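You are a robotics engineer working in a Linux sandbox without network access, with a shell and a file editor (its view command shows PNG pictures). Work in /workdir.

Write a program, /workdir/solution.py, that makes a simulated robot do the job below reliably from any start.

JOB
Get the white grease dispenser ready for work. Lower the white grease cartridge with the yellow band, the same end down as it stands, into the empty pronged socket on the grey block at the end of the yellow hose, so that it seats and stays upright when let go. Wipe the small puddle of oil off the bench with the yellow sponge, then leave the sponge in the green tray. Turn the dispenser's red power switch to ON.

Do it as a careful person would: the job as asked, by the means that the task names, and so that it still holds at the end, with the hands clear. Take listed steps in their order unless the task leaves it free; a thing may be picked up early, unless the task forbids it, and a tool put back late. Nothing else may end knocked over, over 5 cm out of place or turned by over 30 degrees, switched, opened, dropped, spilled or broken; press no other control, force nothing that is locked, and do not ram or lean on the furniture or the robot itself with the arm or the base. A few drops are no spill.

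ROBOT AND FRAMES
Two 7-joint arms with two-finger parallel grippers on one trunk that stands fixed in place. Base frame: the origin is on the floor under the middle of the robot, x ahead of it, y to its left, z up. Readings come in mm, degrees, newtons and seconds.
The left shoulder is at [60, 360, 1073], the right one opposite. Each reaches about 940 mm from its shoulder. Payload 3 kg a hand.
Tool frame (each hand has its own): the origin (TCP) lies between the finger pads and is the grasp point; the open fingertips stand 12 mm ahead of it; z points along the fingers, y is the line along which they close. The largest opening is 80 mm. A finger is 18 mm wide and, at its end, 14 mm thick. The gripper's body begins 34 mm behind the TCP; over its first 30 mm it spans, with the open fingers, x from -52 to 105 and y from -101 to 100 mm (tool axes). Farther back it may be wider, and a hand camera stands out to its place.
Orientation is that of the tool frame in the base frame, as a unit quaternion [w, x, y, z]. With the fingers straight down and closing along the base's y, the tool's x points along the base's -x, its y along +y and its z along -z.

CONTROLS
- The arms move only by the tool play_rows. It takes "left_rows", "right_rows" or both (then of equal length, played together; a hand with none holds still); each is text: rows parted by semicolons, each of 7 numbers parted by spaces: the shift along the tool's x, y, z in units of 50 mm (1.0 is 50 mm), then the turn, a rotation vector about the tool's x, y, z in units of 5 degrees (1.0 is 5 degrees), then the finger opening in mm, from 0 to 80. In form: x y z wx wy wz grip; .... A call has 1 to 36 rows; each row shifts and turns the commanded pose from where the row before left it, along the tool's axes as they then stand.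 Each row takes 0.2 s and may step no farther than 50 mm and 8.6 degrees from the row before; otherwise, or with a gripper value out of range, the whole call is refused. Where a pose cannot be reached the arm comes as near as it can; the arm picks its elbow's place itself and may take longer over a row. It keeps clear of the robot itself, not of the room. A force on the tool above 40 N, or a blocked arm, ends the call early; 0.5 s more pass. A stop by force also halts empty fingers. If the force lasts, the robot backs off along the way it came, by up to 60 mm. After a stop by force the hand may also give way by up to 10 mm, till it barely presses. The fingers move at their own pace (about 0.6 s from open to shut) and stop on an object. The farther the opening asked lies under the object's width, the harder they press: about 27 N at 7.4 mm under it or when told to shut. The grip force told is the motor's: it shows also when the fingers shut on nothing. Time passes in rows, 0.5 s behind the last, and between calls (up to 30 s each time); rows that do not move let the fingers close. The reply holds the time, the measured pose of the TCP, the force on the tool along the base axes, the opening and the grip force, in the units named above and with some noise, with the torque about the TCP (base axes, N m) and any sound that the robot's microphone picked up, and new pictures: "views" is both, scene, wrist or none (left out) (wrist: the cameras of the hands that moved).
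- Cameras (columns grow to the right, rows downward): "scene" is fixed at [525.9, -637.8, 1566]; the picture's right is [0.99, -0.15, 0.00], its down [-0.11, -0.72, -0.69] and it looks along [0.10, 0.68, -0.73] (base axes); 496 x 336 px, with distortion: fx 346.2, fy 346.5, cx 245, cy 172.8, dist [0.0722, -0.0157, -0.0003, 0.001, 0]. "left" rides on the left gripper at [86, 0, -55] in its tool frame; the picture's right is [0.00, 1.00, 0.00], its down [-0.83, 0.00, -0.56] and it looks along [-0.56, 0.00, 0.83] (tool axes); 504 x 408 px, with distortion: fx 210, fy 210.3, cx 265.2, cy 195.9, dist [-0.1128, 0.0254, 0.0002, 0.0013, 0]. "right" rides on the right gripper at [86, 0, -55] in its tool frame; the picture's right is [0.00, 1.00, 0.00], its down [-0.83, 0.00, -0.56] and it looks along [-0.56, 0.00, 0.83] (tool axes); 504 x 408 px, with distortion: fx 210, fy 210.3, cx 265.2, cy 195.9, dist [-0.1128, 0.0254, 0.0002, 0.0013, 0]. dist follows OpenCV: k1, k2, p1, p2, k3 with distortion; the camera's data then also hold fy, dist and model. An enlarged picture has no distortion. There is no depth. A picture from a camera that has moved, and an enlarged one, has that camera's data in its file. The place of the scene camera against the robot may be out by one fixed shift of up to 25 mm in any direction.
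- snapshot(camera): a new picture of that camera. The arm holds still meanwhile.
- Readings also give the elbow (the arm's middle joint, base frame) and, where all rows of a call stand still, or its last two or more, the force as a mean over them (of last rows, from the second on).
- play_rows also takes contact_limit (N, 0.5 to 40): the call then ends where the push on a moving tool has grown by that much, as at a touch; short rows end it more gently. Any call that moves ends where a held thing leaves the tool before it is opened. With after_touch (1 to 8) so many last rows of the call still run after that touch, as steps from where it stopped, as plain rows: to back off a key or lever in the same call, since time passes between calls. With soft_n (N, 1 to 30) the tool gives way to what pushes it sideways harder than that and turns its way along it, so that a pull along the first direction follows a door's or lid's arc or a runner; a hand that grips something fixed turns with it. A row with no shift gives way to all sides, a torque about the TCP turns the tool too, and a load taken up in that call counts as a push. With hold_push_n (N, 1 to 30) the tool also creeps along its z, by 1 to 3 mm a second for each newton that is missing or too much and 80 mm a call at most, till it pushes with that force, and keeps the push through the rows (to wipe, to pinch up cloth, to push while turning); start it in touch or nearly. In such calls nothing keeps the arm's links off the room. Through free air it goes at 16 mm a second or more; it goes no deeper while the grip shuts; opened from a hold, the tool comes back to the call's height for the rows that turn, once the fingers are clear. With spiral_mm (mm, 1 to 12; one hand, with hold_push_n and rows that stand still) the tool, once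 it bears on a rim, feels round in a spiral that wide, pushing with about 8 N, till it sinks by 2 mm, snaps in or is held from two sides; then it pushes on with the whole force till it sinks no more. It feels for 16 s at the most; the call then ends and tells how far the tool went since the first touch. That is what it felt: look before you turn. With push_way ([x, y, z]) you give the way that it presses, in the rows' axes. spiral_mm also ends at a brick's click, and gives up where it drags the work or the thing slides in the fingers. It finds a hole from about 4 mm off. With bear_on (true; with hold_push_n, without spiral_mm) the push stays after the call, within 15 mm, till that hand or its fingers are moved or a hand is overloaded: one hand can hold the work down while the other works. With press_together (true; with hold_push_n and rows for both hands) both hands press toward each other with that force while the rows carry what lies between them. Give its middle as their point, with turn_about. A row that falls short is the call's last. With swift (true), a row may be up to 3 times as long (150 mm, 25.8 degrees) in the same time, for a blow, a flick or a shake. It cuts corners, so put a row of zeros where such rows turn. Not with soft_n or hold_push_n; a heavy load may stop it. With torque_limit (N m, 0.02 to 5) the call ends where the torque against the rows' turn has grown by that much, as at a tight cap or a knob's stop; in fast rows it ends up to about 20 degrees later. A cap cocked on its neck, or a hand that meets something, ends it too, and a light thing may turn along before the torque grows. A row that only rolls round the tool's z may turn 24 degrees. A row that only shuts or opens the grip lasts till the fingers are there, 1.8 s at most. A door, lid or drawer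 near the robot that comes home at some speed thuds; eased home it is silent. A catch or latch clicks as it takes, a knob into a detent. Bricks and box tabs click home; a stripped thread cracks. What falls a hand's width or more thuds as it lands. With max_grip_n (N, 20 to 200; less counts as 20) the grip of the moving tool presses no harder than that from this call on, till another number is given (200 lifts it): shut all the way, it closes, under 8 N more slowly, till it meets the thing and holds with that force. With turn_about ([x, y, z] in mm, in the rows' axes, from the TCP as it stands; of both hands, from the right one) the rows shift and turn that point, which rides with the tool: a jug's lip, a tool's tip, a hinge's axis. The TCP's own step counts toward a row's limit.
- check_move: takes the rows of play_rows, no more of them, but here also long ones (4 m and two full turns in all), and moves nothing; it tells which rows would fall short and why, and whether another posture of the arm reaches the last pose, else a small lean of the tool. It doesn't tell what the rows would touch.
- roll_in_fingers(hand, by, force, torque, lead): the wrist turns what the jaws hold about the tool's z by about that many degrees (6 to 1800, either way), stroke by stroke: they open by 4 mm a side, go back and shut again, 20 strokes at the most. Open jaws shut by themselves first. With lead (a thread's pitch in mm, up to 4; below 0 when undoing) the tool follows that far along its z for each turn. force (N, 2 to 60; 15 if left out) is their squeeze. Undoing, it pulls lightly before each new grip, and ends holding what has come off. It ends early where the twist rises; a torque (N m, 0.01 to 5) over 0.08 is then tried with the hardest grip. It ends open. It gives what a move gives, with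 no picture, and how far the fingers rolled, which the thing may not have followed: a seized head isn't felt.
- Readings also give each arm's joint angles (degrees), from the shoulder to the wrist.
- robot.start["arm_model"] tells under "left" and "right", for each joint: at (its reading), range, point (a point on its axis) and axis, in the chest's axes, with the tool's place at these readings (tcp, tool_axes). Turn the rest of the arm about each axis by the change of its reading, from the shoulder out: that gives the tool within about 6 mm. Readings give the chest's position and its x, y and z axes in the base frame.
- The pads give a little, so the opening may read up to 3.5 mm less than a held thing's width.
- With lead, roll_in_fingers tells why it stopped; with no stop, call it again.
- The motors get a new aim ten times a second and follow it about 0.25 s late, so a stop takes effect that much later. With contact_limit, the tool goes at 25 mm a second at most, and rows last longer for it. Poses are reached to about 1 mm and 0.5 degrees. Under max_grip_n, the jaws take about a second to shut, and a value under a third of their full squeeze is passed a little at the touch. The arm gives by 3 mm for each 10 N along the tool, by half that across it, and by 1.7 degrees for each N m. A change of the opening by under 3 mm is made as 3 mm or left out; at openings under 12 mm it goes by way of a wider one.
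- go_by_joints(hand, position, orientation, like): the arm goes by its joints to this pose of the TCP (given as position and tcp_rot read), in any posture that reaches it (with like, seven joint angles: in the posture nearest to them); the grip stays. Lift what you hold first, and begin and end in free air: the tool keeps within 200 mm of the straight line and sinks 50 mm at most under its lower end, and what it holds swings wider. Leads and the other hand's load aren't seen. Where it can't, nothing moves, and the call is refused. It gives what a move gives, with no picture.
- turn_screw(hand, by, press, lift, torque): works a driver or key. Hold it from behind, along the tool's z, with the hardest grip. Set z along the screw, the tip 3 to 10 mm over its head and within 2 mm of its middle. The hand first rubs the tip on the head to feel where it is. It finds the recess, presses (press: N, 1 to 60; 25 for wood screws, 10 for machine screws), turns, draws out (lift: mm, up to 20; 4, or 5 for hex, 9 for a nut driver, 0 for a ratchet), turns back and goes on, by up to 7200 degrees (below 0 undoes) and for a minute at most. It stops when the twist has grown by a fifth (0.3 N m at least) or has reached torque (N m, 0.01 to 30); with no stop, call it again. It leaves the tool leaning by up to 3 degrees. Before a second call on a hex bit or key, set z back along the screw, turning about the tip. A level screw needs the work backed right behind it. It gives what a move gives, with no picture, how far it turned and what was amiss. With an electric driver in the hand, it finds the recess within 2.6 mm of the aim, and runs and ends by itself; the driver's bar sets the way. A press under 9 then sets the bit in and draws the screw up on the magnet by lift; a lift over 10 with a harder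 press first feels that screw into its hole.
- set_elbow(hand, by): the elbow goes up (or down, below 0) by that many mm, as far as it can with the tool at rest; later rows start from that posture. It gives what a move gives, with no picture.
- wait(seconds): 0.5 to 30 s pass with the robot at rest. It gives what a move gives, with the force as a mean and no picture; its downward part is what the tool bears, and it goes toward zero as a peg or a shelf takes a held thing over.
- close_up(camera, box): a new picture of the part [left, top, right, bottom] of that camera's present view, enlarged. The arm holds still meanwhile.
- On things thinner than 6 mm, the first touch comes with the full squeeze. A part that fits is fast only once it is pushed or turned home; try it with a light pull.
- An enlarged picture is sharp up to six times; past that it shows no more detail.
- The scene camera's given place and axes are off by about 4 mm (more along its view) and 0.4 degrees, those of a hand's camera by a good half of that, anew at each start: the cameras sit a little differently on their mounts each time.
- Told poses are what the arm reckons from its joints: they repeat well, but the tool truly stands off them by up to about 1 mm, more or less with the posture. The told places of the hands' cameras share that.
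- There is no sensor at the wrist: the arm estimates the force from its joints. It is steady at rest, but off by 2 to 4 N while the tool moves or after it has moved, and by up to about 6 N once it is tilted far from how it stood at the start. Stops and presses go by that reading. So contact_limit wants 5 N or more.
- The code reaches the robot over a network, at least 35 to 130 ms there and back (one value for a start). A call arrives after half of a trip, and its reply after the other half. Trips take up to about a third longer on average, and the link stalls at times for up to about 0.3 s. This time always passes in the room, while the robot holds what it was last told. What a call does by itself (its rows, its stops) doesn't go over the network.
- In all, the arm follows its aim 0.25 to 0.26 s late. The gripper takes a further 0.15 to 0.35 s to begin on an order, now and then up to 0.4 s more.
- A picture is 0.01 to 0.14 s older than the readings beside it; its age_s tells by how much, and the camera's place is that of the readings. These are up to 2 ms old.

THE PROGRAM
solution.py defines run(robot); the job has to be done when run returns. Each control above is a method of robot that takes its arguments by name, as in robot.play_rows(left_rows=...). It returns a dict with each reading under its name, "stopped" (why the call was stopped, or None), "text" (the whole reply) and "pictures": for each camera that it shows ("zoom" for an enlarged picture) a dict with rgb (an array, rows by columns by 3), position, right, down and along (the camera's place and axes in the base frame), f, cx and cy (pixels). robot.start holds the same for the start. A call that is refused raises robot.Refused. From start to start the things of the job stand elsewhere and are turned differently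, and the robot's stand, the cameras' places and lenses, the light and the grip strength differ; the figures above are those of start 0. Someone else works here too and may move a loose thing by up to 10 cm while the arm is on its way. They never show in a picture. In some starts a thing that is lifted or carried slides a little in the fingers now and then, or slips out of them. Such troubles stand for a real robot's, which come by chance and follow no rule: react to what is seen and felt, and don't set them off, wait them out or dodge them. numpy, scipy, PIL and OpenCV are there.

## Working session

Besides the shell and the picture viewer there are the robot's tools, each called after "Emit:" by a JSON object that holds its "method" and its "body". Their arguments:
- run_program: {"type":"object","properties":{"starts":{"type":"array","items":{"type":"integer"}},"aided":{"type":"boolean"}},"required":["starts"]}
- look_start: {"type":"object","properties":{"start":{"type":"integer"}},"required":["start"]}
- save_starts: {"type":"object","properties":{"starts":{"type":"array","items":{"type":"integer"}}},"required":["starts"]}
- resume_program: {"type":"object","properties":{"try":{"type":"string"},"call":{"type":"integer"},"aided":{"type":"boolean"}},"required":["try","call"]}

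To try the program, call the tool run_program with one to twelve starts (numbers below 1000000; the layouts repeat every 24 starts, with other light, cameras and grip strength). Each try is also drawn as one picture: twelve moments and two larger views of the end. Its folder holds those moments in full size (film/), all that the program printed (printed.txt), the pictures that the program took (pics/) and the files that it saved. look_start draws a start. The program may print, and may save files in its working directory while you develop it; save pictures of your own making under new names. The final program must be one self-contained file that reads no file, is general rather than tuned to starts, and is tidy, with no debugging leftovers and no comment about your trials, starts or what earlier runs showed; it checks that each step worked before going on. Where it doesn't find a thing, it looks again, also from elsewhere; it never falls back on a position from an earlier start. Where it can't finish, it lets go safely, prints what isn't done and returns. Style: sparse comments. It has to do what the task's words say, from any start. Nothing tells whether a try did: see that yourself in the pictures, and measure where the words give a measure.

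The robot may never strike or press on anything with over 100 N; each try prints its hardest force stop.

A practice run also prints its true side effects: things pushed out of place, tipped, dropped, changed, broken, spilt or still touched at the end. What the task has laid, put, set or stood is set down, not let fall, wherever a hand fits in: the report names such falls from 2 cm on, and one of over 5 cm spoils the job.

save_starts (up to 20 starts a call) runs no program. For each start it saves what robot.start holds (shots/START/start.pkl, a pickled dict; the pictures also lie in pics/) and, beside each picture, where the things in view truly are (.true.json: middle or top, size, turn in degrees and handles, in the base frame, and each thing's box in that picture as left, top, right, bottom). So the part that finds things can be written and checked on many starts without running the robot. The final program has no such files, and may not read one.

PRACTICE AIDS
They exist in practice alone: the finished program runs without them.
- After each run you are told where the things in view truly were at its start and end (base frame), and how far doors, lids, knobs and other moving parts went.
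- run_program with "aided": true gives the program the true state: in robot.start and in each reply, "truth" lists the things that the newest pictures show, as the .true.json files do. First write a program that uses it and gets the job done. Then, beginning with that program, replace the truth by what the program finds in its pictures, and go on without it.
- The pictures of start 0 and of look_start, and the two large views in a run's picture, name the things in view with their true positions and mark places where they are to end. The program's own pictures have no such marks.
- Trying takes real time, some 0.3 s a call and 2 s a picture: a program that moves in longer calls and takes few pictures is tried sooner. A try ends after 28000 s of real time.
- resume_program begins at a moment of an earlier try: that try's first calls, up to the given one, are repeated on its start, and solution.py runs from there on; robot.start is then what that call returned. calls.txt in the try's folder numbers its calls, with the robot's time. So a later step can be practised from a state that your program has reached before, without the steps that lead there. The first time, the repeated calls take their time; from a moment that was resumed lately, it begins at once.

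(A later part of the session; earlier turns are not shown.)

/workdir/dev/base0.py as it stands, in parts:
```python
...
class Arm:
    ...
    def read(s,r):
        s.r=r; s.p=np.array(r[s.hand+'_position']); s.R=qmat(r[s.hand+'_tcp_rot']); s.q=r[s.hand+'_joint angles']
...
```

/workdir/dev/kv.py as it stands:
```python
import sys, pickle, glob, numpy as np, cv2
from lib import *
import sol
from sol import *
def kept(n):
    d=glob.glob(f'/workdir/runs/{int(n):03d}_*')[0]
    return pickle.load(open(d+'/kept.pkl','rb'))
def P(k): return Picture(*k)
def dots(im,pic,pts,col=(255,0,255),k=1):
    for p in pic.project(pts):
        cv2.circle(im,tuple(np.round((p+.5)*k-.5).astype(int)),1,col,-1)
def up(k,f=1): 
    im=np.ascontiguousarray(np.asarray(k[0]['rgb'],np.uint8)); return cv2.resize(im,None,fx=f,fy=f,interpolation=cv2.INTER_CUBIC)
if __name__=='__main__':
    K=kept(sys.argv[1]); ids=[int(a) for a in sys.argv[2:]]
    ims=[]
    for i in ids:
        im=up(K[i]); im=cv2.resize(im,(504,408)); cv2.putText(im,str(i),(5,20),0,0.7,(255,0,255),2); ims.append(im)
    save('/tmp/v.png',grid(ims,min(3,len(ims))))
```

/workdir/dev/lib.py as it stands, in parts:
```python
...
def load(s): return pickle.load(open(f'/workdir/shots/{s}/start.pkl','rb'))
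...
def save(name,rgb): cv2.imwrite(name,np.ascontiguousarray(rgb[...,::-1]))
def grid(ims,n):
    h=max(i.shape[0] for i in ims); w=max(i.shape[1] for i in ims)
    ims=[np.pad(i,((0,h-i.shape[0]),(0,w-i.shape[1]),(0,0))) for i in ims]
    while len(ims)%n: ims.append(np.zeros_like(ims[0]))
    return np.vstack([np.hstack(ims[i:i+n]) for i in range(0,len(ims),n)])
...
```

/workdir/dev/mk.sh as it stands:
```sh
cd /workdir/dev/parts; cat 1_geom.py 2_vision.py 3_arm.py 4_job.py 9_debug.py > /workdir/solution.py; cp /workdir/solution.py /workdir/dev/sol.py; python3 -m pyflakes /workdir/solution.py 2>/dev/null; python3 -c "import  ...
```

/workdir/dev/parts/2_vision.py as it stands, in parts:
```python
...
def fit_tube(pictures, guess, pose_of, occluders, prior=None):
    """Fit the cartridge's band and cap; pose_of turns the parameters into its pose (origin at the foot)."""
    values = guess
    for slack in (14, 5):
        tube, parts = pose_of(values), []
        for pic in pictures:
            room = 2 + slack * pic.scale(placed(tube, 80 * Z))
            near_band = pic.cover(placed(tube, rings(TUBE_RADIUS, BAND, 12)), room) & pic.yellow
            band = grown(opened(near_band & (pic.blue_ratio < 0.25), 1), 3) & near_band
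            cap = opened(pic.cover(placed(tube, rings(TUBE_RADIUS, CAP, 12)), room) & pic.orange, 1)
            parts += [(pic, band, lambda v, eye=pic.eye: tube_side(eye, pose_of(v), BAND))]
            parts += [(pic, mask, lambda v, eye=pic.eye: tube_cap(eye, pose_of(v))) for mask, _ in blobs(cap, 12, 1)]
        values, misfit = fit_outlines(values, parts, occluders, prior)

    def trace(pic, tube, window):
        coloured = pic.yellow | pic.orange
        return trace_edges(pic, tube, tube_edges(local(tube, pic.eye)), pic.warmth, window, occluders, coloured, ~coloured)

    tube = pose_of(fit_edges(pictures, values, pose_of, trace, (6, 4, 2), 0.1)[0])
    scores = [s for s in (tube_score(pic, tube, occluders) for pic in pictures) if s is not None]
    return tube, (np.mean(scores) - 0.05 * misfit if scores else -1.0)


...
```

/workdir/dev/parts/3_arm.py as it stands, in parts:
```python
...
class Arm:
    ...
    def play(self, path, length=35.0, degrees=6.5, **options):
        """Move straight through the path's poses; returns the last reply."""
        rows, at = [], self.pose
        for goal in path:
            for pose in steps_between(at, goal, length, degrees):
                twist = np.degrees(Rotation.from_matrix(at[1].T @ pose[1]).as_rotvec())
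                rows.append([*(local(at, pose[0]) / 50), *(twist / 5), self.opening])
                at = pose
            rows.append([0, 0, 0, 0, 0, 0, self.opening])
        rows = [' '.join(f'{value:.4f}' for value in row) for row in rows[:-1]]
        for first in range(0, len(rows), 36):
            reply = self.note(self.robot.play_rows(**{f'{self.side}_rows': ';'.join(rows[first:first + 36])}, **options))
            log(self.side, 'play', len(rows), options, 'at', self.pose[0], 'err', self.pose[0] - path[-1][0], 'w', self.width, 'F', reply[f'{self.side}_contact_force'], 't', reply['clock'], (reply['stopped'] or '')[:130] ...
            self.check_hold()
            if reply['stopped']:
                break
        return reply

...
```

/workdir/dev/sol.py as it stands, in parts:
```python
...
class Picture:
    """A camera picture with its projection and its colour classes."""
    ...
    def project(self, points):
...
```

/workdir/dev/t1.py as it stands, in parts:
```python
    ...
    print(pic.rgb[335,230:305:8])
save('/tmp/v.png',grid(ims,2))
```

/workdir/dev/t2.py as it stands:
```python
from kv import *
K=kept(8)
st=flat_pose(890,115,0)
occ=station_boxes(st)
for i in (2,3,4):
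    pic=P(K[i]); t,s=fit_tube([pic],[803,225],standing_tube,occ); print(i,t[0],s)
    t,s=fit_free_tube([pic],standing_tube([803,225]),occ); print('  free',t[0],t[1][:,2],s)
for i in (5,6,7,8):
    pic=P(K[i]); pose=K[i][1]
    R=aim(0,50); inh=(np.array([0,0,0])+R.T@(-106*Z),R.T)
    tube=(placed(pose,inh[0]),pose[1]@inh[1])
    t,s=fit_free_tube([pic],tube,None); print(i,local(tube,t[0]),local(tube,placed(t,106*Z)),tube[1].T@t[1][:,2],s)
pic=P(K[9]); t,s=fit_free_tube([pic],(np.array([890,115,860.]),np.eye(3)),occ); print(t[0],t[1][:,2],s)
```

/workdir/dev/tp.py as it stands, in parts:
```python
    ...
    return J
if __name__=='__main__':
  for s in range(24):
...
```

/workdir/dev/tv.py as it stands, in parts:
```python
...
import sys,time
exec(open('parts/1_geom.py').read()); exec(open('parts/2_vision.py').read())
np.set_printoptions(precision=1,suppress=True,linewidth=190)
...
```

```bash
cd /workdir/dev; python3 - <<'E'
p='parts/2_vision.py'; s=open(p).read()
s=s.replace("(np.mean(scores) - 0.05 * misfit if scores else -1.0)","(np.mean(scores) if scores and np.isfinite(misfit) else -1.0)")
open(p,'w').write(s)
E
sh mk.sh; python3 t2.py | tail -5; (python3 tv.py 0 12 > /tmp/a.txt & python3 tv.py 12 24 > /tmp/b.txt; wait); cat /tmp/a.txt /tmp/b.txt | cut -d'|' -f1-4
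```

```text
5 [-1.41  1.31 -0.35] [  1.98   0.41 105.59] [ 0.03 -0.01  1.  ] 0.7272727272727272
6 [-1.46  0.92 -0.87] [  2.72   0.15 105.05] [ 0.04 -0.01  1.  ] 0.7857142857142857
7 [-0.43  1.06 -0.48] [  2.4    0.17 105.48] [ 0.03 -0.01  1.  ] 0.7210998877665545
8 [-1.66  0.96 -0.57] [  2.12   0.24 105.36] [ 0.04 -0.01  1.  ] 0.7272727272727272
[883.74 114.03 857.7 ] [ 0.02 -0.01  1.  ] 0.9920634920634921
0 st [-0.4 -1.1] -0.0 0.90 0.2s | tube [-0.3 0.6] [-2.2 -1.6] [-15.4 24.4] | sp [1.2 0.6 3.1] [ 4.1 -1.7 11.7] [-16.5 29.9 -4.7] | tray - [ 5.8 -0.3 1.1] [-14.8 8.8 0.6] 
1 st [-2.5 0.4] 0.1 0.95 0.2s | tube - - [14.2 7.1] | sp [-0.6 -1.2 0.3] - [16.7 3.9 2.2] | tray [ 3.5 -6.8 -3.1] [ 4.7 2.3 -1.1] [25.6 6.2 1. ] 
2 st [-1.7 -1.9] 0.3 0.92 0.2s | tube [-1.1 0. ] [-0.6 -2.5] - | sp [-1.3 -1. 1.9] [ 0.9 1.2 -1.4] [ 8.4 -5. 0.2] | tray [-0.9 -2. -0.9] [ 2.5 -2.2 1.5] [12.6 -4.7 -0.4] 
3 st [1.2 2.3] 0.2 0.91 0.2s | tube [2.3 2.9] - [24.2 49.6] | sp [ 0.6 3.4 -1.7] [3.9 2.4 1. ] [26.4 50.6 -7. ] | tray - [4.3 0.3 0.5] [21.6 26.7 -0.1] 
4 st [-0.6 -0.2] 0.1 0.91 0.2s | tube [ 0.1 -0.7] [0.6 3.4] [10.4 -2.4] | sp [ 2.2 -1. -0.6] [1.1 3. 0.1] [ 9.8 -3.4 -0.8] | tray [-0.3 -3.3 -0.7] [ 0.3 1.4 -0.7] [33.5 2.6 12.7] 
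5 st [ 0.3 -2.8] 0.2 0.92 0.2s | tube [-1.2 -3. ] [3.3 1.4] [41.1 12.7] | sp [-0.2 -2.5 -1. ] [ 2.6 -1.5 -1. ] [36.3 10.5 -2.3] | tray [ 11.3 -18.4 83.4] [ 2.9 -0.4 -0.1] [31.4 -3.9 -1.8] 
6 st [ 2.8 -0. ] -0.2 0.91 0.2s | tube [4.8 0.9] [2.8 2.6] [14.3 16.8] | sp [3.6 0.9 1.1] [ 4.7 5. -1. ] [14.8 19.9 -3. ] | tray [-17.5 22.8 -85.6] [3.7 2.1 0.6] [13.7 15.1 -2.5] 
7 st [-1.5 -2.1] 0.1 0.89 0.2s | tube [-0.3 -1.7] - [-15.2 13.5] | sp [-1.4 -1.8 3.5] [ 0.3 3.1 -5.1] [-13.8 15.5 0.4] | tray [ 0.7 -1.6 0.8] [ 1.8 -1.4 -0.8] - 
8 st [-0.1 3.2] 0.3 0.90 0.3s | tube [ 3.3 -3.5] [3.6 7.2] [-3.4 9.2] | sp [-0.4 -3.7 -0.4] [1. 9. 1.9] [-3.2 12.6 -0.5] | tray [-0.9 -6. -0.3] [ 6.2 -2.6 1.2] [-1.9 7.4 -0.2] 
9 st [-3. -3.1] 0.3 0.90 0.2s | tube [-4.4 0.9] [-2.2 -0.6] [-1.5 -1.3] | sp [-3.7 0.1 3.5] [ 1. 2.7 -0.3] [-1.6 5.2 -2. ] | tray [ 2.2 0.4 -1. ] [ 1.1 -0.9 2. ] [ -0.2 -28.7 -82.9] 
10 st [-1.3 -1.2] -0.1 0.93 0.2s | tube [ 1.3 -0.6] - [3.2 0.4] | sp [-0.7 -1.1 -0.8] [1.1 8.5 2.1] [ 3.9 5. -3.2] | tray - [-0.3 0.7 -1.2] [ 3. -8.2 0. ] 
11 st [-1.5 -0.6] -0.0 0.89 0.1s | tube [ 0.6 -0.2] [-2.5 0.8] [27.1 29.1] | sp [ 1.2 -0.5 4.8] [ 0.2 5.2 -0.8] [26.3 29.8 -2.7] | tray [31.1 14.7 88.4] [-2.8 1.1 -0.4] [21.9 7.7 -0.2] 
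12 st [-1.7 -2.1] 0.3 0.90 0.2s | tube [-3.6 0.3] [4.4 1.1] [-10.8 10.7] | sp [-3.6 0.3 -1.1] [ 2.8 0.8 -4.6] [-9.4 7.9 -1.3] | tray - [ 1.8 -0.3 -0.6] [63.5 12.1 6. ] 
13 st [-0.7 0.2] 0.2 0.89 0.2s | tube [ 0.5 -2.9] [-5.3 -5.2] [11.8 4.1] | sp [ 0.1 -3.2 2.9] [-1.3 2.8 -2.2] [12.3 2.9 1. ] | tray [ 2.1 -8. 0.4] [ 1.4 -1.2 1.5] [ 8.3 7.6 -4.9] 
14 st [ 0.7 -2. ] 0.1 0.95 0.1s | tube [-0.7 -8. ] - [-20.6 2.4] | sp [ 1.2 -2. -0.5] - [-21. -1.2 0.1] | tray [ 1.8 -0. -0.7] [-0.8 -0.1 0.1] [-14. -7.8 0.4] 
15 st [-2.5 -4.9] -0.3 0.89 0.2s | tube [0.9 1.9] [-3. -4.5] [ 7.6 -5.3] | sp [0.4 1.7 1.9] [-0.5 0.7 -2. ] - | tray [2.2 1. 0.7] [-2.2 -2.4 -0.3] - 
16 st [1.7 1.8] 0.0 0.89 0.2s | tube [ 5.1 -1.2] [7.2 8.3] [ 3.1 16.5] | sp [ 4.6 -1.8 0.2] - [ 4.5 13. 0.1] | tray [ 4.2 -6.6 -1. ] [ 3.3 2.3 -0.1] [ 3.3 16.2 -1.4] 
17 st [-2.4 -1.8] -0.0 0.93 0.3s | tube [-1.6 -1.6] - [ 2.7 -20.5] | sp [-1.8 -1.2 -1.2] [-10.1 -7.8 78.3] - | tray [16. -5.3 79.8] [ 1.7 -3.6 -1.9] [ 4.1 -35.5 -0.2] 
18 st [-2. -0.6] 0.1 0.91 0.2s | tube [-0.6 2.8] - [ 0.5 14.7] | sp [-1.6 2.2 -0.3] [ 0.7 0.8 -0.9] [ 3.2 10.5 1.2] | tray - [ 2.1 -1. -1.4] [ 4.6 19.7 -2.5] 
19 st [-0.2 0.7] 0.1 0.91 0.2s | tube [1.2 0.1] - [ -6.1 -17.8] | sp [-0.8 -1.4 0.8] [ 2.5 3.3 -3.4] [ -4.3 -12.4 -1.8] | tray [ 1. -1.8 0.9] [ 2.3 -1.3 -0.4] [ -8.1 -23.6 1.6] 
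20 st [-3.4 3.9] 0.0 0.94 0.2s | tube [-2.8 0.3] - [-7.1 0.4] | sp [ 3. -0.1 -2.4] - [-7.2 -7.8 -2.1] | tray [-2.9 0.7 1.3] [-1.5 -0.9 -0.2] [-13.4 3.3 -5.1] 
21 st [-0.7 -1. ] -0.0 0.91 0.2s | tube [-0.2 -3.9] [-7. 0.6] [13.9 9.4] | sp [-0.4 -2.1 1. ] [-1.2 2.6 6.2] [13.7 11.8 -0.2] | tray [-4.1 -3.4 0.2] [1.5 3.1 1.2] [15. 8.8 -0.4] 
22 st [-0.5 3.6] -0.1 0.92 0.2s | tube [1.6 0.4] - [-10.1 13.8] | sp [ 4.1 0.9 -1. ] [-2.9 4.3 -3.9] [-10.4 15.6 -0.4] | tray [3.6 3.1 2.1] [-2.2 1.4 -0.4] [-12.8 2.9 -1.7] 
23 st [ 0.2 -3.6] 0.2 0.92 0.2s | tube [ 1. -1.3] [ 1.7 -1.6] [12.6 29.3] | sp [-0.4 -1.8 -0.6] [ 5.7 2. -0.9] [14.2 31. -4.2] | tray [ 0.5 -4. 0.3] [ 3.4 -0.9 0.1] [11.7 23.4 73.8] 
```

```bash
cd /workdir/dev; cat > parts/9_debug.py <<'E'


import pickle, builtins
np.set_printoptions(precision=2, suppress=True, linewidth=200)
KEPT, LOG = [], []
def log(*a):
    LOG.append(' '.join(str(round(float(x), 2) if isinstance(x, (float, np.floating)) else x) for x in a))
def print(*a):
    log('>>>', *a); builtins.print(*a)
def keep(data, pose, width):
    KEPT.append((data, pose, width)); log('  pic', len(KEPT) - 1)
_run = run
def run(robot):
    try:
        _run(robot)
    finally:
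        pickle.dump(KEPT, open('kept.pkl', 'wb'))
        open('log.txt', 'w').write('\n'.join(LOG) + '\n')
E
python3 - <<'E'
p='parts/3_arm.py'; s=open(p).read()
s=s.replace("(reply['stopped'] or '')[:130]","(reply['stopped'] or '')[:200].replace('the force on the tool changed by as much as was','touch')")
open(p,'w').write(s)
E
sh mk.sh
```

```text
(no output)
```

Emit:
{"method": "run_program", "body": {"starts": [1,2,3,4,5,6,7,8]}}

```text
start 1: the program ran to its end; ended at 166 s after 108 calls; force stops 0; side effects: none; picture: runs/009_start1/film.png
truly, at the start (base frame, mm): grease cartridge middle [367.0, 921.0, 882.0], turned -28.0 degrees; cartridge socket top [548.0, 711.0, 860.0], turned -45.0 degrees; sponge middle [311.0, 637.0, 835.0]; parts tray middle [648.0, 295.0, 845.0], turned 163.0 degrees; grease dispenser power switch middle [708.0, 417.0, 905.0], turned to 0.0 degrees (shut 0.0, open 90.0); grease dispenser grease nozzle middle [651.0, 608.0, 1025.0], slid to -0.0 (shut 0.0, open 77.0)
truly, at the end (base frame, mm): grease cartridge middle [545.0, 710.0, 922.0], turned -148.0 degrees; cartridge socket top [548.0, 711.0, 860.0], turned -45.0 degrees; sponge middle [681.0, 307.0, 840.0]; parts tray middle [648.0, 295.0, 845.0], turned 163.0 degrees; grease dispenser power switch middle [708.0, 417.0, 905.0], turned to 90.0 degrees (shut 0.0, open 90.0); grease dispenser grease nozzle middle [651.0, 608.0, 1025.0], slid to -0.0 (shut 0.0, open 77.0)
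truly, parts that move: grease dispenser power switch turns from 0 (shut) to 90 (open) degrees: 0 at the start, 0 to 90 on the way, 90 at the end; grease dispenser grease nozzle slides from 0 (shut) to 77 (open) mm: -0 at the start, -0 to -0 on the way, -0 at the end; solder pot power switch turns from 0 (shut) to 90 (open) degrees: 0 at the start, 0 to 0 on the way, 0 at the end; coil bench right drawer slides from 0 (shut) to 336 (open) mm: 0 at the start, 0 to 0 on the way, 0 at the end; grease dispenser dose button slides from 0 (shut) to 2 (open) mm: -0 at the start, -0 to -0 on the way, -0 at the end; staking press left button slides from 0 (shut) to 2 (open) mm: -0 at the start, -0 to -0 on the way, -0 at the end
stow_sponge: the tray is nowhere to be seen
Done.

start 2: the program ran to its end; ended at 207 s after 142 calls; force stops 0; side effects: none; picture: runs/009_start2/film.png
truly, at the start (base frame, mm): grease cartridge middle [824.0, 311.0, 882.0], turned 130.0 degrees; cartridge socket top [940.0, 65.0, 860.0], turned -90.0 degrees; sponge middle [720.0, 180.0, 835.0]; parts tray middle [731.0, -214.0, 845.0], turned 59.0 degrees; grease dispenser power switch middle [845.0, -256.0, 905.0], turned to 0.0 degrees (shut 0.0, open 90.0); grease dispenser dose button middle [851.0, -344.0, 905.0], slid to -0.0 (shut 0.0, open 2.0); grease dispenser grease nozzle middle [940.0, -80.0, 1025.0], slid to -0.0 (shut 0.0, open 77.0); solder pot power switch middle [845.0, 470.0, 905.0], turned to 0.0 degrees (shut 0.0, open 90.0)
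truly, at the end (base frame, mm): grease cartridge middle [938.0, 65.0, 922.0], turned 110.0 degrees; cartridge socket top [940.0, 65.0, 860.0], turned -90.0 degrees; sponge middle [736.0, -213.0, 840.0]; parts tray middle [731.0, -214.0, 845.0], turned 59.0 degrees; grease dispenser power switch middle [845.0, -256.0, 905.0], turned to 90.0 degrees (shut 0.0, open 90.0)
truly, parts that move: grease dispenser power switch turns from 0 (shut) to 90 (open) degrees: 0 at the start, 0 to 90 on the way, 90 at the end; grease dispenser dose button slides from 0 (shut) to 2 (open) mm: -0 at the start, -0 to -0 on the way, -0 at the end; grease dispenser grease nozzle slides from 0 (shut) to 77 (open) mm: -0 at the start, -0 to -0 on the way, -0 at the end; solder pot power switch turns from 0 (shut) to 90 (open) degrees: 0 at the start, 0 to 0 on the way, 0 at the end; coil bench right drawer slides from 0 (shut) to 336 (open) mm: 0 at the start, 0 to 0 on the way, 0 at the end; staking press left button slides from 0 (shut) to 2 (open) mm: -0 at the start, -0 to -0 on the way, -0 at the end
Done.

start 3: the program ran to its end; ended at 176 s after 109 calls; force stops 0; side effects: none; picture: runs/009_start3/film.png
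truly, at the start (base frame, mm): grease cartridge middle [735.0, 197.0, 882.0], turned -66.0 degrees; cartridge socket top [890.0, 15.0, 860.0], turned -90.0 degrees; sponge middle [670.0, 130.0, 835.0]; parts tray middle [662.0, -381.0, 845.0], turned 71.0 degrees; grease dispenser power switch middle [795.0, -306.0, 905.0], turned to 0.0 degrees (shut 0.0, open 90.0); grease dispenser dose button middle [801.0, -394.0, 905.0], slid to -0.0 (shut 0.0, open 2.0); solder pot power switch middle [795.0, 420.0, 905.0], turned to 0.0 degrees (shut 0.0, open 90.0); grease dispenser grease nozzle middle [890.0, -130.0, 1025.0], slid to -0.0 (shut 0.0, open 77.0); coil bench right drawer middle [709.0, -270.0, 721.0], slid to 0.0 (shut 0.0, open 336.0)
truly, at the end (base frame, mm): grease cartridge middle [890.0, 16.0, 922.0], turned -86.0 degrees; cartridge socket top [890.0, 15.0, 860.0], turned -90.0 degrees; sponge middle [666.0, -377.0, 840.0]; parts tray middle [662.0, -381.0, 845.0], turned 70.0 degrees; grease dispenser power switch middle [795.0, -306.0, 905.0], turned to 90.0 degrees (shut 0.0, open 90.0)
truly, parts that move: grease dispenser power switch turns from 0 (shut) to 90 (open) degrees: 0 at the start, 0 to 90 on the way, 90 at the end; grease dispenser dose button slides from 0 (shut) to 2 (open) mm: -0 at the start, -0 to -0 on the way, -0 at the end; solder pot power switch turns from 0 (shut) to 90 (open) degrees: 0 at the start, 0 to 0 on the way, 0 at the end; grease dispenser grease nozzle slides from 0 (shut) to 77 (open) mm: -0 at the start, -0 to -0 on the way, -0 at the end; coil bench right drawer slides from 0 (shut) to 336 (open) mm: 0 at the start, 0 to 0 on the way, 0 at the end; staking press left button slides from 0 (shut) to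 2 (open) mm: -0 at the start, -0 to -0 on the way, -0 at the end
Done.

start 4: the program ran to its end; ended at 177 s after 116 calls; force stops 0; side effects: none; picture: runs/009_start4/film.png
truly, at the start (base frame, mm): grease cartridge middle [842.0, 345.0, 882.0], turned 125.0 degrees; cartridge socket top [890.0, 115.0, 860.0], turned -90.0 degrees; sponge middle [670.0, 230.0, 835.0]; parts tray middle [668.0, -250.0, 845.0], turned 87.0 degrees; grease dispenser power switch middle [795.0, -206.0, 905.0], turned to 0.0 degrees (shut 0.0, open 90.0); grease dispenser dose button middle [801.0, -294.0, 905.0], slid to -0.0 (shut 0.0, open 2.0); grease dispenser grease nozzle middle [890.0, -30.0, 1025.0], slid to -0.0 (shut 0.0, open 77.0)
truly, at the end (base frame, mm): grease cartridge middle [897.0, 117.0, 923.0], turned 62.0 degrees; cartridge socket top [890.0, 115.0, 860.0], turned -90.0 degrees; sponge middle [669.0, -248.0, 840.0]; parts tray middle [668.0, -250.0, 845.0], turned 86.0 degrees; grease dispenser power switch middle [795.0, -206.0, 905.0], turned to 90.0 degrees (shut 0.0, open 90.0)
truly, parts that move: grease dispenser power switch turns from 0 (shut) to 90 (open) degrees: 0 at the start, 0 to 90 on the way, 90 at the end; grease dispenser dose button slides from 0 (shut) to 2 (open) mm: -0 at the start, -0 to -0 on the way, -0 at the end; grease dispenser grease nozzle slides from 0 (shut) to 77 (open) mm: -0 at the start, -0 to -0 on the way, -0 at the end; solder pot power switch turns from 0 (shut) to 90 (open) degrees: 0 at the start, 0 to 0 on the way, 0 at the end; coil bench right drawer slides from 0 (shut) to 336 (open) mm: 0 at the start, 0 to 0 on the way, 0 at the end; staking press left button slides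 from 0 (shut) to 2 (open) mm: -0 at the start, -0 to -0 on the way, -0 at the end
Done.

start 5: the program ran to its end; ended at 177 s after 121 calls; force stops 0; side effects: none; picture: runs/009_start5/film.png
truly, at the start (base frame, mm): grease cartridge middle [905.0, 273.0, 882.0], turned -135.0 degrees; cartridge socket top [890.0, 65.0, 860.0], turned -90.0 degrees; sponge middle [670.0, 180.0, 835.0]; parts tray middle [692.0, -271.0, 845.0], turned -178.0 degrees; grease dispenser power switch middle [795.0, -256.0, 905.0], turned to 0.0 degrees (shut 0.0, open 90.0); grease dispenser grease nozzle middle [890.0, -80.0, 1025.0], slid to -0.0 (shut 0.0, open 77.0); grease dispenser dose button middle [801.0, -344.0, 905.0], slid to -0.0 (shut 0.0, open 2.0); solder pot power switch middle [795.0, 470.0, 905.0], turned to 0.0 degrees (shut 0.0, open 90.0); coil bench right drawer middle [709.0, -220.0, 721.0], slid to 0.0 (shut 0.0, open 336.0)
truly, at the end (base frame, mm): grease cartridge middle [887.0, 67.0, 922.0], turned 165.0 degrees; cartridge socket top [890.0, 65.0, 860.0], turned -90.0 degrees; sponge middle [693.0, -270.0, 840.0]; parts tray middle [692.0, -271.0, 845.0], turned -178.0 degrees; grease dispenser power switch middle [795.0, -256.0, 905.0], turned to 90.0 degrees (shut 0.0, open 90.0)
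truly, parts that move: grease dispenser power switch turns from 0 (shut) to 90 (open) degrees: 0 at the start, 0 to 90 on the way, 90 at the end; grease dispenser grease nozzle slides from 0 (shut) to 77 (open) mm: -0 at the start, -0 to -0 on the way, -0 at the end; grease dispenser dose button slides from 0 (shut) to 2 (open) mm: -0 at the start, -0 to -0 on the way, -0 at the end; solder pot power switch turns from 0 (shut) to 90 (open) degrees: 0 at the start, 0 to 0 on the way, 0 at the end; coil bench right drawer slides from 0 (shut) to 336 (open) mm: 0 at the start, 0 to 0 on the way, 0 at the end
Done.

start 6: the program ran to its end; ended at 187 s after 113 calls; force stops 0; side effects: none; picture: runs/009_start6/film.png
truly, at the start (base frame, mm): grease cartridge middle [773.0, 266.0, 882.0], turned 91.0 degrees; cartridge socket top [890.0, 15.0, 860.0], turned -90.0 degrees; sponge middle [670.0, 130.0, 835.0]; parts tray middle [635.0, -239.0, 845.0], turned -94.0 degrees; grease dispenser power switch middle [795.0, -306.0, 905.0], turned to 0.0 degrees (shut 0.0, open 90.0); solder pot power switch middle [795.0, 420.0, 905.0], turned to 0.0 degrees (shut 0.0, open 90.0); grease dispenser dose button middle [801.0, -394.0, 905.0], slid to -0.0 (shut 0.0, open 2.0); grease dispenser grease nozzle middle [890.0, -130.0, 1025.0], slid to -0.0 (shut 0.0, open 77.0)
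truly, at the end (base frame, mm): grease cartridge middle [888.0, 18.0, 923.0], turned 71.0 degrees; cartridge socket top [890.0, 15.0, 860.0], turned -90.0 degrees; sponge middle [637.0, -233.0, 840.0]; parts tray middle [635.0, -239.0, 845.0], turned -94.0 degrees; grease dispenser power switch middle [795.0, -306.0, 905.0], turned to 90.0 degrees (shut 0.0, open 90.0)
truly, parts that move: grease dispenser power switch turns from 0 (shut) to 90 (open) degrees: 0 at the start, 0 to 90 on the way, 90 at the end; solder pot power switch turns from 0 (shut) to 90 (open) degrees: 0 at the start, 0 to 0 on the way, 0 at the end; grease dispenser dose button slides from 0 (shut) to 2 (open) mm: -0 at the start, -0 to -0 on the way, -0 at the end; grease dispenser grease nozzle slides from 0 (shut) to 77 (open) mm: -0 at the start, -0 to -0 on the way, -0 at the end; coil bench right drawer slides from 0 (shut) to 336 (open) mm: 0 at the start, 0 to 0 on the way, 0 at the end
Done.

start 7: the program ran to its end; ended at 152 s after 91 calls; force stops 0; side effects: none; picture: runs/009_start7/film.png
truly, at the start (base frame, mm): grease cartridge middle [713.0, 316.0, 882.0], turned -22.0 degrees; cartridge socket top [890.0, 115.0, 860.0], turned -90.0 degrees; sponge middle [670.0, 230.0, 835.0]; parts tray middle [658.0, -61.0, 845.0], turned 22.0 degrees; grease dispenser power switch middle [795.0, -206.0, 905.0], turned to 0.0 degrees (shut 0.0, open 90.0); grease dispenser dose button middle [801.0, -294.0, 905.0], slid to -0.0 (shut 0.0, open 2.0); grease dispenser grease nozzle middle [890.0, -30.0, 1025.0], slid to -0.0 (shut 0.0, open 77.0); coil bench right drawer middle [709.0, -170.0, 721.0], slid to 0.0 (shut 0.0, open 336.0)
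truly, at the end (base frame, mm): grease cartridge middle [888.0, 114.0, 922.0], turned -52.0 degrees; cartridge socket top [890.0, 115.0, 860.0], turned -90.0 degrees; sponge middle [660.0, -62.0, 840.0]; parts tray middle [658.0, -61.0, 845.0], turned 23.0 degrees; grease dispenser power switch middle [795.0, -206.0, 905.0], turned to 90.0 degrees (shut 0.0, open 90.0)
truly, parts that move: grease dispenser power switch turns from 0 (shut) to 90 (open) degrees: 0 at the start, 0 to 90 on the way, 90 at the end; grease dispenser dose button slides from 0 (shut) to 2 (open) mm: -0 at the start, -0 to -0 on the way, -0 at the end; grease dispenser grease nozzle slides from 0 (shut) to 77 (open) mm: -0 at the start, -0 to -0 on the way, -0 at the end; coil bench right drawer slides from 0 (shut) to 336 (open) mm: 0 at the start, 0 to 0 on the way, 0 at the end; solder pot power switch turns from 0 (shut) to 90 (open) degrees: 0 at the start, 0 to 0 on the way, 0 at the end
Done.

start 8: the program ran to its end; ended at 150 s after 96 calls; force stops 0; side effects: none; picture: runs/009_start8/film.png
truly, at the start (base frame, mm): grease cartridge middle [874.0, 185.0, 882.0], turned 99.0 degrees; cartridge socket top [890.0, 65.0, 860.0], turned -90.0 degrees; sponge middle [670.0, 180.0, 835.0]; parts tray middle [674.0, -117.0, 845.0], turned 176.0 degrees; grease dispenser power switch middle [795.0, -256.0, 905.0], turned to 0.0 degrees (shut 0.0, open 90.0); grease dispenser dose button middle [801.0, -344.0, 905.0], slid to -0.0 (shut 0.0, open 2.0); grease dispenser grease nozzle middle [890.0, -80.0, 1025.0], slid to -0.0 (shut 0.0, open 77.0); solder pot power switch middle [795.0, 470.0, 905.0], turned to 0.0 degrees (shut 0.0, open 90.0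)
truly, at the end (base frame, mm): grease cartridge middle [891.0, 65.0, 922.0], turned 78.0 degrees; cartridge socket top [890.0, 65.0, 860.0], turned -90.0 degrees; sponge middle [675.0, -120.0, 840.0]; parts tray middle [674.0, -117.0, 845.0], turned 176.0 degrees; grease dispenser power switch middle [795.0, -256.0, 905.0], turned to 90.0 degrees (shut 0.0, open 90.0)
truly, parts that move: grease dispenser power switch turns from 0 (shut) to 90 (open) degrees: 0 at the start, 0 to 90 on the way, 90 at the end; grease dispenser dose button slides from 0 (shut) to 2 (open) mm: -0 at the start, -0 to -0 on the way, -0 at the end; grease dispenser grease nozzle slides from 0 (shut) to 77 (open) mm: -0 at the start, -0 to -0 on the way, -0 at the end; solder pot power switch turns from 0 (shut) to 90 (open) degrees: 0 at the start, 0 to 0 on the way, 0 at the end; coil bench right drawer slides from 0 (shut) to 336 (open) mm: 0 at the start, 0 to 0 on the way, 0 at the end; staking press left button slides from 0 (shut) to 2 (open) mm: -0 at the start, -0 to -0 on the way, -0 at the end
Done.
```

```bash
cd /workdir/runs; for s in 1 2 3 4 5 6 7 8; do echo "== $s"; grep -E "^(socket|found cart|plan|in hand|in socket|oil left|stroke|>>>)|contact_limit': 6" 009_start$s/log.txt | cut -c1-125 | sed -e 's/ \+/ /g'; done
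```

```text
== 1
socket [547.2 710.01 0. ] 45.09 123
found cartridge [368.65 921.16 820. ] [ 23.58 275.51 820. ] 0.0 [0. 0. 1.]
plan left grasp az 130.0 pitch 50.0 drop az 10.0 [547.2 710.01 860. ]
in hand [-1.81 0.33 -0.83] grip [ 2.71 -0.04 -2.25] [ 0.03 -0.03 1. ] 0.94
in hand [-0.82 -0.26 0.8 ] grip [ 2.03 -0.21 -1.56] [-0. -0.01 1. ] 0.94
left play 13 {'contact_limit': 6.0} at [549.5 710.1 967.3] err [-0.19 -0.57 8.31] w 36.1 F [-1.3, 0.6, 0.7] t 29.7 stopped i
left play 3 {'contact_limit': 6.0} at [549.3 710. 967.3] err [-0.39 -0.67 8.31] w 36.1 F [-1.6, -0.4, 0.9] t 30.8 stopped i
in socket [ -3.48 2.77 864.23] [-0.04 -0.01 1. ] 0.94
oil left None 1.0
>>> stow_sponge: the tray is nowhere to be seen
stroke 33 4.01 50.0
stroke 33 4.01 50.0
stroke 26.78 4.01 50.0
>>> Done.
== 2
socket [938.53 67.2 0. ] 0.74 106
found cartridge [822.09 311.29 820. ] [-114.75 244.89 820. ] 0.0 [0. 0. 1.]
plan left grasp az -20.0 pitch 20.0 drop az -40.0 [938.53 67.2 860. ]
in hand [ 3.28 0.26 -1.66] grip [ 4.8 0.06 -3.48] [-0.01 -0. 1. ] 0.99
in hand [ 8.22 -4.19 -16.43] grip [ 9.84 20.27 2.7 ] [0.3 0.04 0.95] 0.8
left play 13 {'contact_limit': 6.0} at [923.5 50.5 995. ] err [-0.28 -0.31 30.59] w 35.9 F [1.8, -3.1, 1.9] t 34.0 stopped i
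left play 8 {'contact_limit': 6.0} at [923.5 51.5 994.9] err [-0.28 0.69 30.49] w 35.9 F [1.1, -3.8, 2.6] t 35.1 stopped in
in hand [-7.64 4.71 15.91] grip [ 5. 0.41 -2.97] [-0.3 -0.04 0.95] 1.0
left play 13 {'contact_limit': 6.0} at [940.4 62.7 965.7] err [-0.32 -0.45 3.02] w 35.9 F [1.4, -2.1, 3.6] t 42.4 stopped i
in socket [ 1.08 -2.53 857.74] [-0.05 0.03 1. ] 0.91
oil left None 1.0
stroke 33 4.01 50.0
stroke 33 4.01 50.0
stroke 23.46 4.01 50.0
>>> Done.
== 3
socket [892.59 19.4 0. ] -0.1 75
found cartridge [736.05 199.97 820. ] [-156.2 180.87 820. ] 0.0 [0. 0. 1.]
plan left grasp az -10.0 pitch 40.0 drop az -30.0 [892.59 19.4 860. ]
in hand [ 1.62 0.54 -2.54] grip [1.42 1.66 0.72] [0.03 0. 1. ] 0.67
in hand [-2.46 0.77 1.15] grip [ 3.42 2.08 -3.4 ] [-0.04 0.01 1. ] 1.0
left play 13 {'contact_limit': 6.0} at [891.7 15.8 966.6] err [-0.86 -0.83 7.23] w 35.6 F [0.5, -2.5, -0.1] t 26.5 stopped 
in socket [ -1.53 -0.25 863.39] [-0.05 0.03 1. ] 0.95
oil left None 1.0
stroke 33 4.01 50.0
stroke 33 4.01 50.0
stroke 23.77 4.01 50.0
>>> Done.
== 4
socket [889.11 115.26 0. ] 0.26 178
found cartridge [842.42 344.77 820. ] [-46.01 229.65 820. ] 0.0 [0. 0. 1.]
plan left grasp az 40.0 pitch 50.0 drop az -30.0 [889.11 115.26 860. ]
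in hand [-2.22 0.53 2.05] grip [ 1.5 0.12 -0.28] [-0.03 -0.03 1. ] 0.87
in hand [-0.22 0.76 0.14] grip [ 1.56 0.52 -0.36] [-0. -0. 1.] 0.81
left play 13 {'contact_limit': 6.0} at [889.9 114.2 966.2] err [-0.21 0.12 6.53] w 35.6 F [1.0, 2.0, 2.0] t 26.9 stopped in
in socket [ 7.46 4.1 865.01] [-0.07 0.03 1. ] 0.89
oil left None 1.0
stroke 33 4.01 50.0
stroke 33 4.01 50.0
stroke 28.14 4.01 50.0
>>> Done.
== 5
socket [889.89 64.65 0. ] 1.13 99
found cartridge [904.31 271.49 820. ] [ 15.84 206.73 820. ] 0.0 [0. 0. 1.]
plan left grasp az 30.0 pitch 50.0 drop az -30.0 [889.89 64.65 860. ]
in hand [-2.42 0.03 4.02] grip [ 0.94 -0.7 2.66] [-0.03 -0.03 1. ] 0.88
in hand [-0.36 0.87 0.22] grip [ 0.65 -0.46 2.84] [-0.01 -0.01 1. ] 0.79
left play 13 {'contact_limit': 6.0} at [888.4 65.9 966.5] err [-0.7 0.22 4.86] w 36.0 F [0.4, 0.4, -0.7] t 24.6 stopped i
in socket [ -2.42 0.43 858.98] [-0.01 0.01 1. ] 0.99
oil left None 1.0
stroke 33 4.01 50.0
stroke 33 4.01 50.0
stroke 31.4 4.01 50.0
>>> Done.
== 6
socket [893.85 16.49 0. ] 0.73 98
found cartridge [777.33 266.52 820. ] [-116.23 250.17 820. ] 0.0 [0. 0. 1.]
plan left grasp az -10.0 pitch 40.0 drop az -30.0 [893.85 16.49 860. ]
in hand [-1.29 0.07 1.04] grip [ 3.55 0.08 -1.74] [-0.05 0. 1. ] 0.99
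in hand [-0.28 0.23 -0.55] grip [ 3.2 0.25 -2.21] [-0. -0. 1.] 0.83
left play 13 {'contact_limit': 6.0} at [896.5 14.7 996.1] err [-0.51 0.32 36.25] w 35.1 F [1.0, -1.1, 0.8] t 26.5 stopped i
left play 10 {'contact_limit': 6.0} at [896.2 14.5 996. ] err [-0.81 0.12 36.15] w 35.1 F [1.4, -1.3, 1.0] t 27.7 stopped i
in hand [-0. -0.2 0.45] grip [ 3.46 0.19 -2.04] [-0. 0. 1.] 1.0
left play 13 {'contact_limit': 6.0} at [897.3 14.1 967.1] err [ 0.22 -0.3 6.96] w 35.1 F [-1.0, -2.1, 1.4] t 34.9 stopped 
in socket [ -1.21 0.07 862.9 ] [-0.05 0.03 1. ] 0.9
oil left None 1.0
stroke 33 4.01 50.0
stroke 33 4.01 50.0
stroke 23.92 4.01 50.0
>>> Done.
== 7
socket [890.15 112.75 0. ] 0.44 156
in socket [ 0. 0. 860.] [0. 0. 1.] -1.0
found cartridge [714.06 314.97 820. ] [-175.5 202.73 820. ] 0.0 [0. 0. 1.]
plan left grasp az 0.0 pitch 50.0 drop az -30.0 [890.15 112.75 860. ]
in hand [-0.46 -0.02 -1.1 ] grip [ 2.55 -1.37 -2.64] [-0.03 -0.02 1. ] 0.99
in hand [-0.17 -0.11 -0.1 ] grip [ 2.41 -1.7 -2.76] [-0.04 -0. 1. ] 0.99
left play 13 {'contact_limit': 6.0} at [890.1 111.6 965.8] err [-0.64 -0.73 7.42] w 36.0 F [3.1, 2.5, 4.7] t 28.9 stopped in
in socket [ -3.54 0.45 863.47] [-0.03 0.02 1. ] 0.93
oil left None 1.0
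stroke 33 4.01 50.0
stroke 33 4.01 50.0
stroke 22.99 4.01 50.0
>>> Done.
== 8
socket [886.92 66.26 0. ] -0.15 88
found cartridge [872.69 182.99 820. ] [-13.83 116.78 820. ] 0.0 [0. 0. 1.]
plan left grasp az -10.0 pitch 50.0 drop az -30.0 [886.92 66.26 860. ]
in hand [-1.49 0.29 0.67] grip [ 2.95 -0.74 -1.26] [-0.04 0. 1. ] 0.98
in hand [-0.3 -0.04 -0.05] grip [ 2.65 -1.25 -1.31] [-0.04 0.01 1. ] 0.88
left play 13 {'contact_limit': 6.0} at [887.4 66. 966.4] err [ 0.96 -0.76 6.77] w 35.8 F [1.0, -0.2, 1.5] t 25.8 stopped i
in socket [ -0.94 0.06 861.31] [-0.01 0.01 1. ] 0.94
oil left (100, array([-293.32, -161.52, 820. ])) 1.0
stroke 33 4.01 50.0
stroke 33 4.01 50.0
stroke 24.65 4.01 50.0
>>> Done.
```

```bash
cd /workdir/dev; cat > kv.py <<'E'
import sys, pickle, glob, numpy as np, cv2
from lib import *
import sol
from sol import *
def kept(n):
    n=str(n).split('.'); d=glob.glob(f'/workdir/runs/{int(n[0]):03d}_start{n[1] if len(n)>1 else "*"}')[0]
    return pickle.load(open(d+'/kept.pkl','rb'))
def P(k): return Picture(*k)
def dots(im,pic,pts,col=(255,0,255),k=1):
    for p in pic.project(pts):
        cv2.circle(im,tuple(np.round((p+.5)*k-.5).astype(int)),1,col,-1)
def up(k,f=1): 
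    im=np.ascontiguousarray(np.asarray(k[0]['rgb'],np.uint8)); return cv2.resize(im,None,fx=f,fy=f,interpolation=cv2.INTER_CUBIC)
if __name__=='__main__':
    ims=[]
    for a in sys.argv[1:]:
        if '.' in a: K=kept(a); run=a; continue
        i=int(a); im=up(K[i]); im=cv2.resize(im,(504,408)); cv2.putText(im,f'{run}:{i}',(5,20),0,0.7,(255,0,255),2); ims.append(im)
    save('/tmp/v.png',grid(ims,min(3,len(ims))))
E
sed -n 8,32p ../runs/009_start4/log.txt | cut -c1-150;  python3 kv.py 9.4 1 6 7 9.2 1 5 6
```

```text
  pic 2
found cartridge [842.42 344.77 820.  ] [-46.01 229.65 820.  ] 0.0 [0. 0. 1.]
plan left grasp az 40.0 pitch 50.0 drop az -30.0 [889.11 115.26 860.  ]
left play 8 {} at [804.1 311.  988.1] err [ 1.07 -0.72  0.82] w 80.0 F [-0.2, 1.0, 2.3] t 11.5  
  pic 3
closing in [841.71 344.75 820.  ] [-0.71 -0.02  0.  ] 0.96
left play 4 {} at [821.7 328.8 955.8] err [-0.32  0.58 -0.84] w 60.0 F [0.3, 0.2, 0.4] t 12.9  
  pic 4
closing in [841.38 344.57 820.  ] [-1.04 -0.2   0.  ] 0.96
left play 4 {} at [841.  344.2 925.3] err [-0.38 -0.37 -0.7 ] w 60.0 F [0.6, -0.8, 0.7] t 14.4  
left fingers 0 36.1
left play 9 {} at [ 840.7  344.5 1023.2] err [-0.3  0.1  0.7] w 36.1 F [0.9, -0.4, -0.5] t 18.5  
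  pic 5
in hand [-2.22  0.53  2.05] grip [ 1.5   0.12 -0.28] [-0.03 -0.03  1.  ] 0.87
left play 15 {} at [ 890.3  114.3 1021.4] err [ 0.07 -0.17 -1.29] w 36.1 F [0.4, 2.3, -0.3] t 22.3  
  pic 6
in hand [-0.22  0.76  0.14] grip [ 1.56  0.52 -0.36] [-0. -0.  1.] 0.81
left play 2 {} at [ 889.8  114.  1010.7] err [-0.31 -0.08  0.03] w 36.1 F [-0.5, 1.2, 0.5] t 23.4  
left play 13 {'contact_limit': 6.0} at [889.9 114.2 966.2] err [-0.21  0.12  6.53] w 35.6 F [1.0, 2.0, 2.0] t 26.9 stopped in row 13 (left hand): touc
left fingers 60 59.6
left play 8 {} at [ 853.1  135.3 1022.2] err [-0.08 -0.35  0.3 ] w 59.6 F [1.0, 2.9, 0.2] t 30.2  
  pic 7
in socket [  7.46   4.1  865.01] [-0.07  0.03  1.  ] 0.89
left play 6 {} at [ 648.3  150.8 1036.3] err [-0.23  1.62  0.47] w 59.6 F [0.9, 3.2, 0.6] t 32.2  
  pic 8
```

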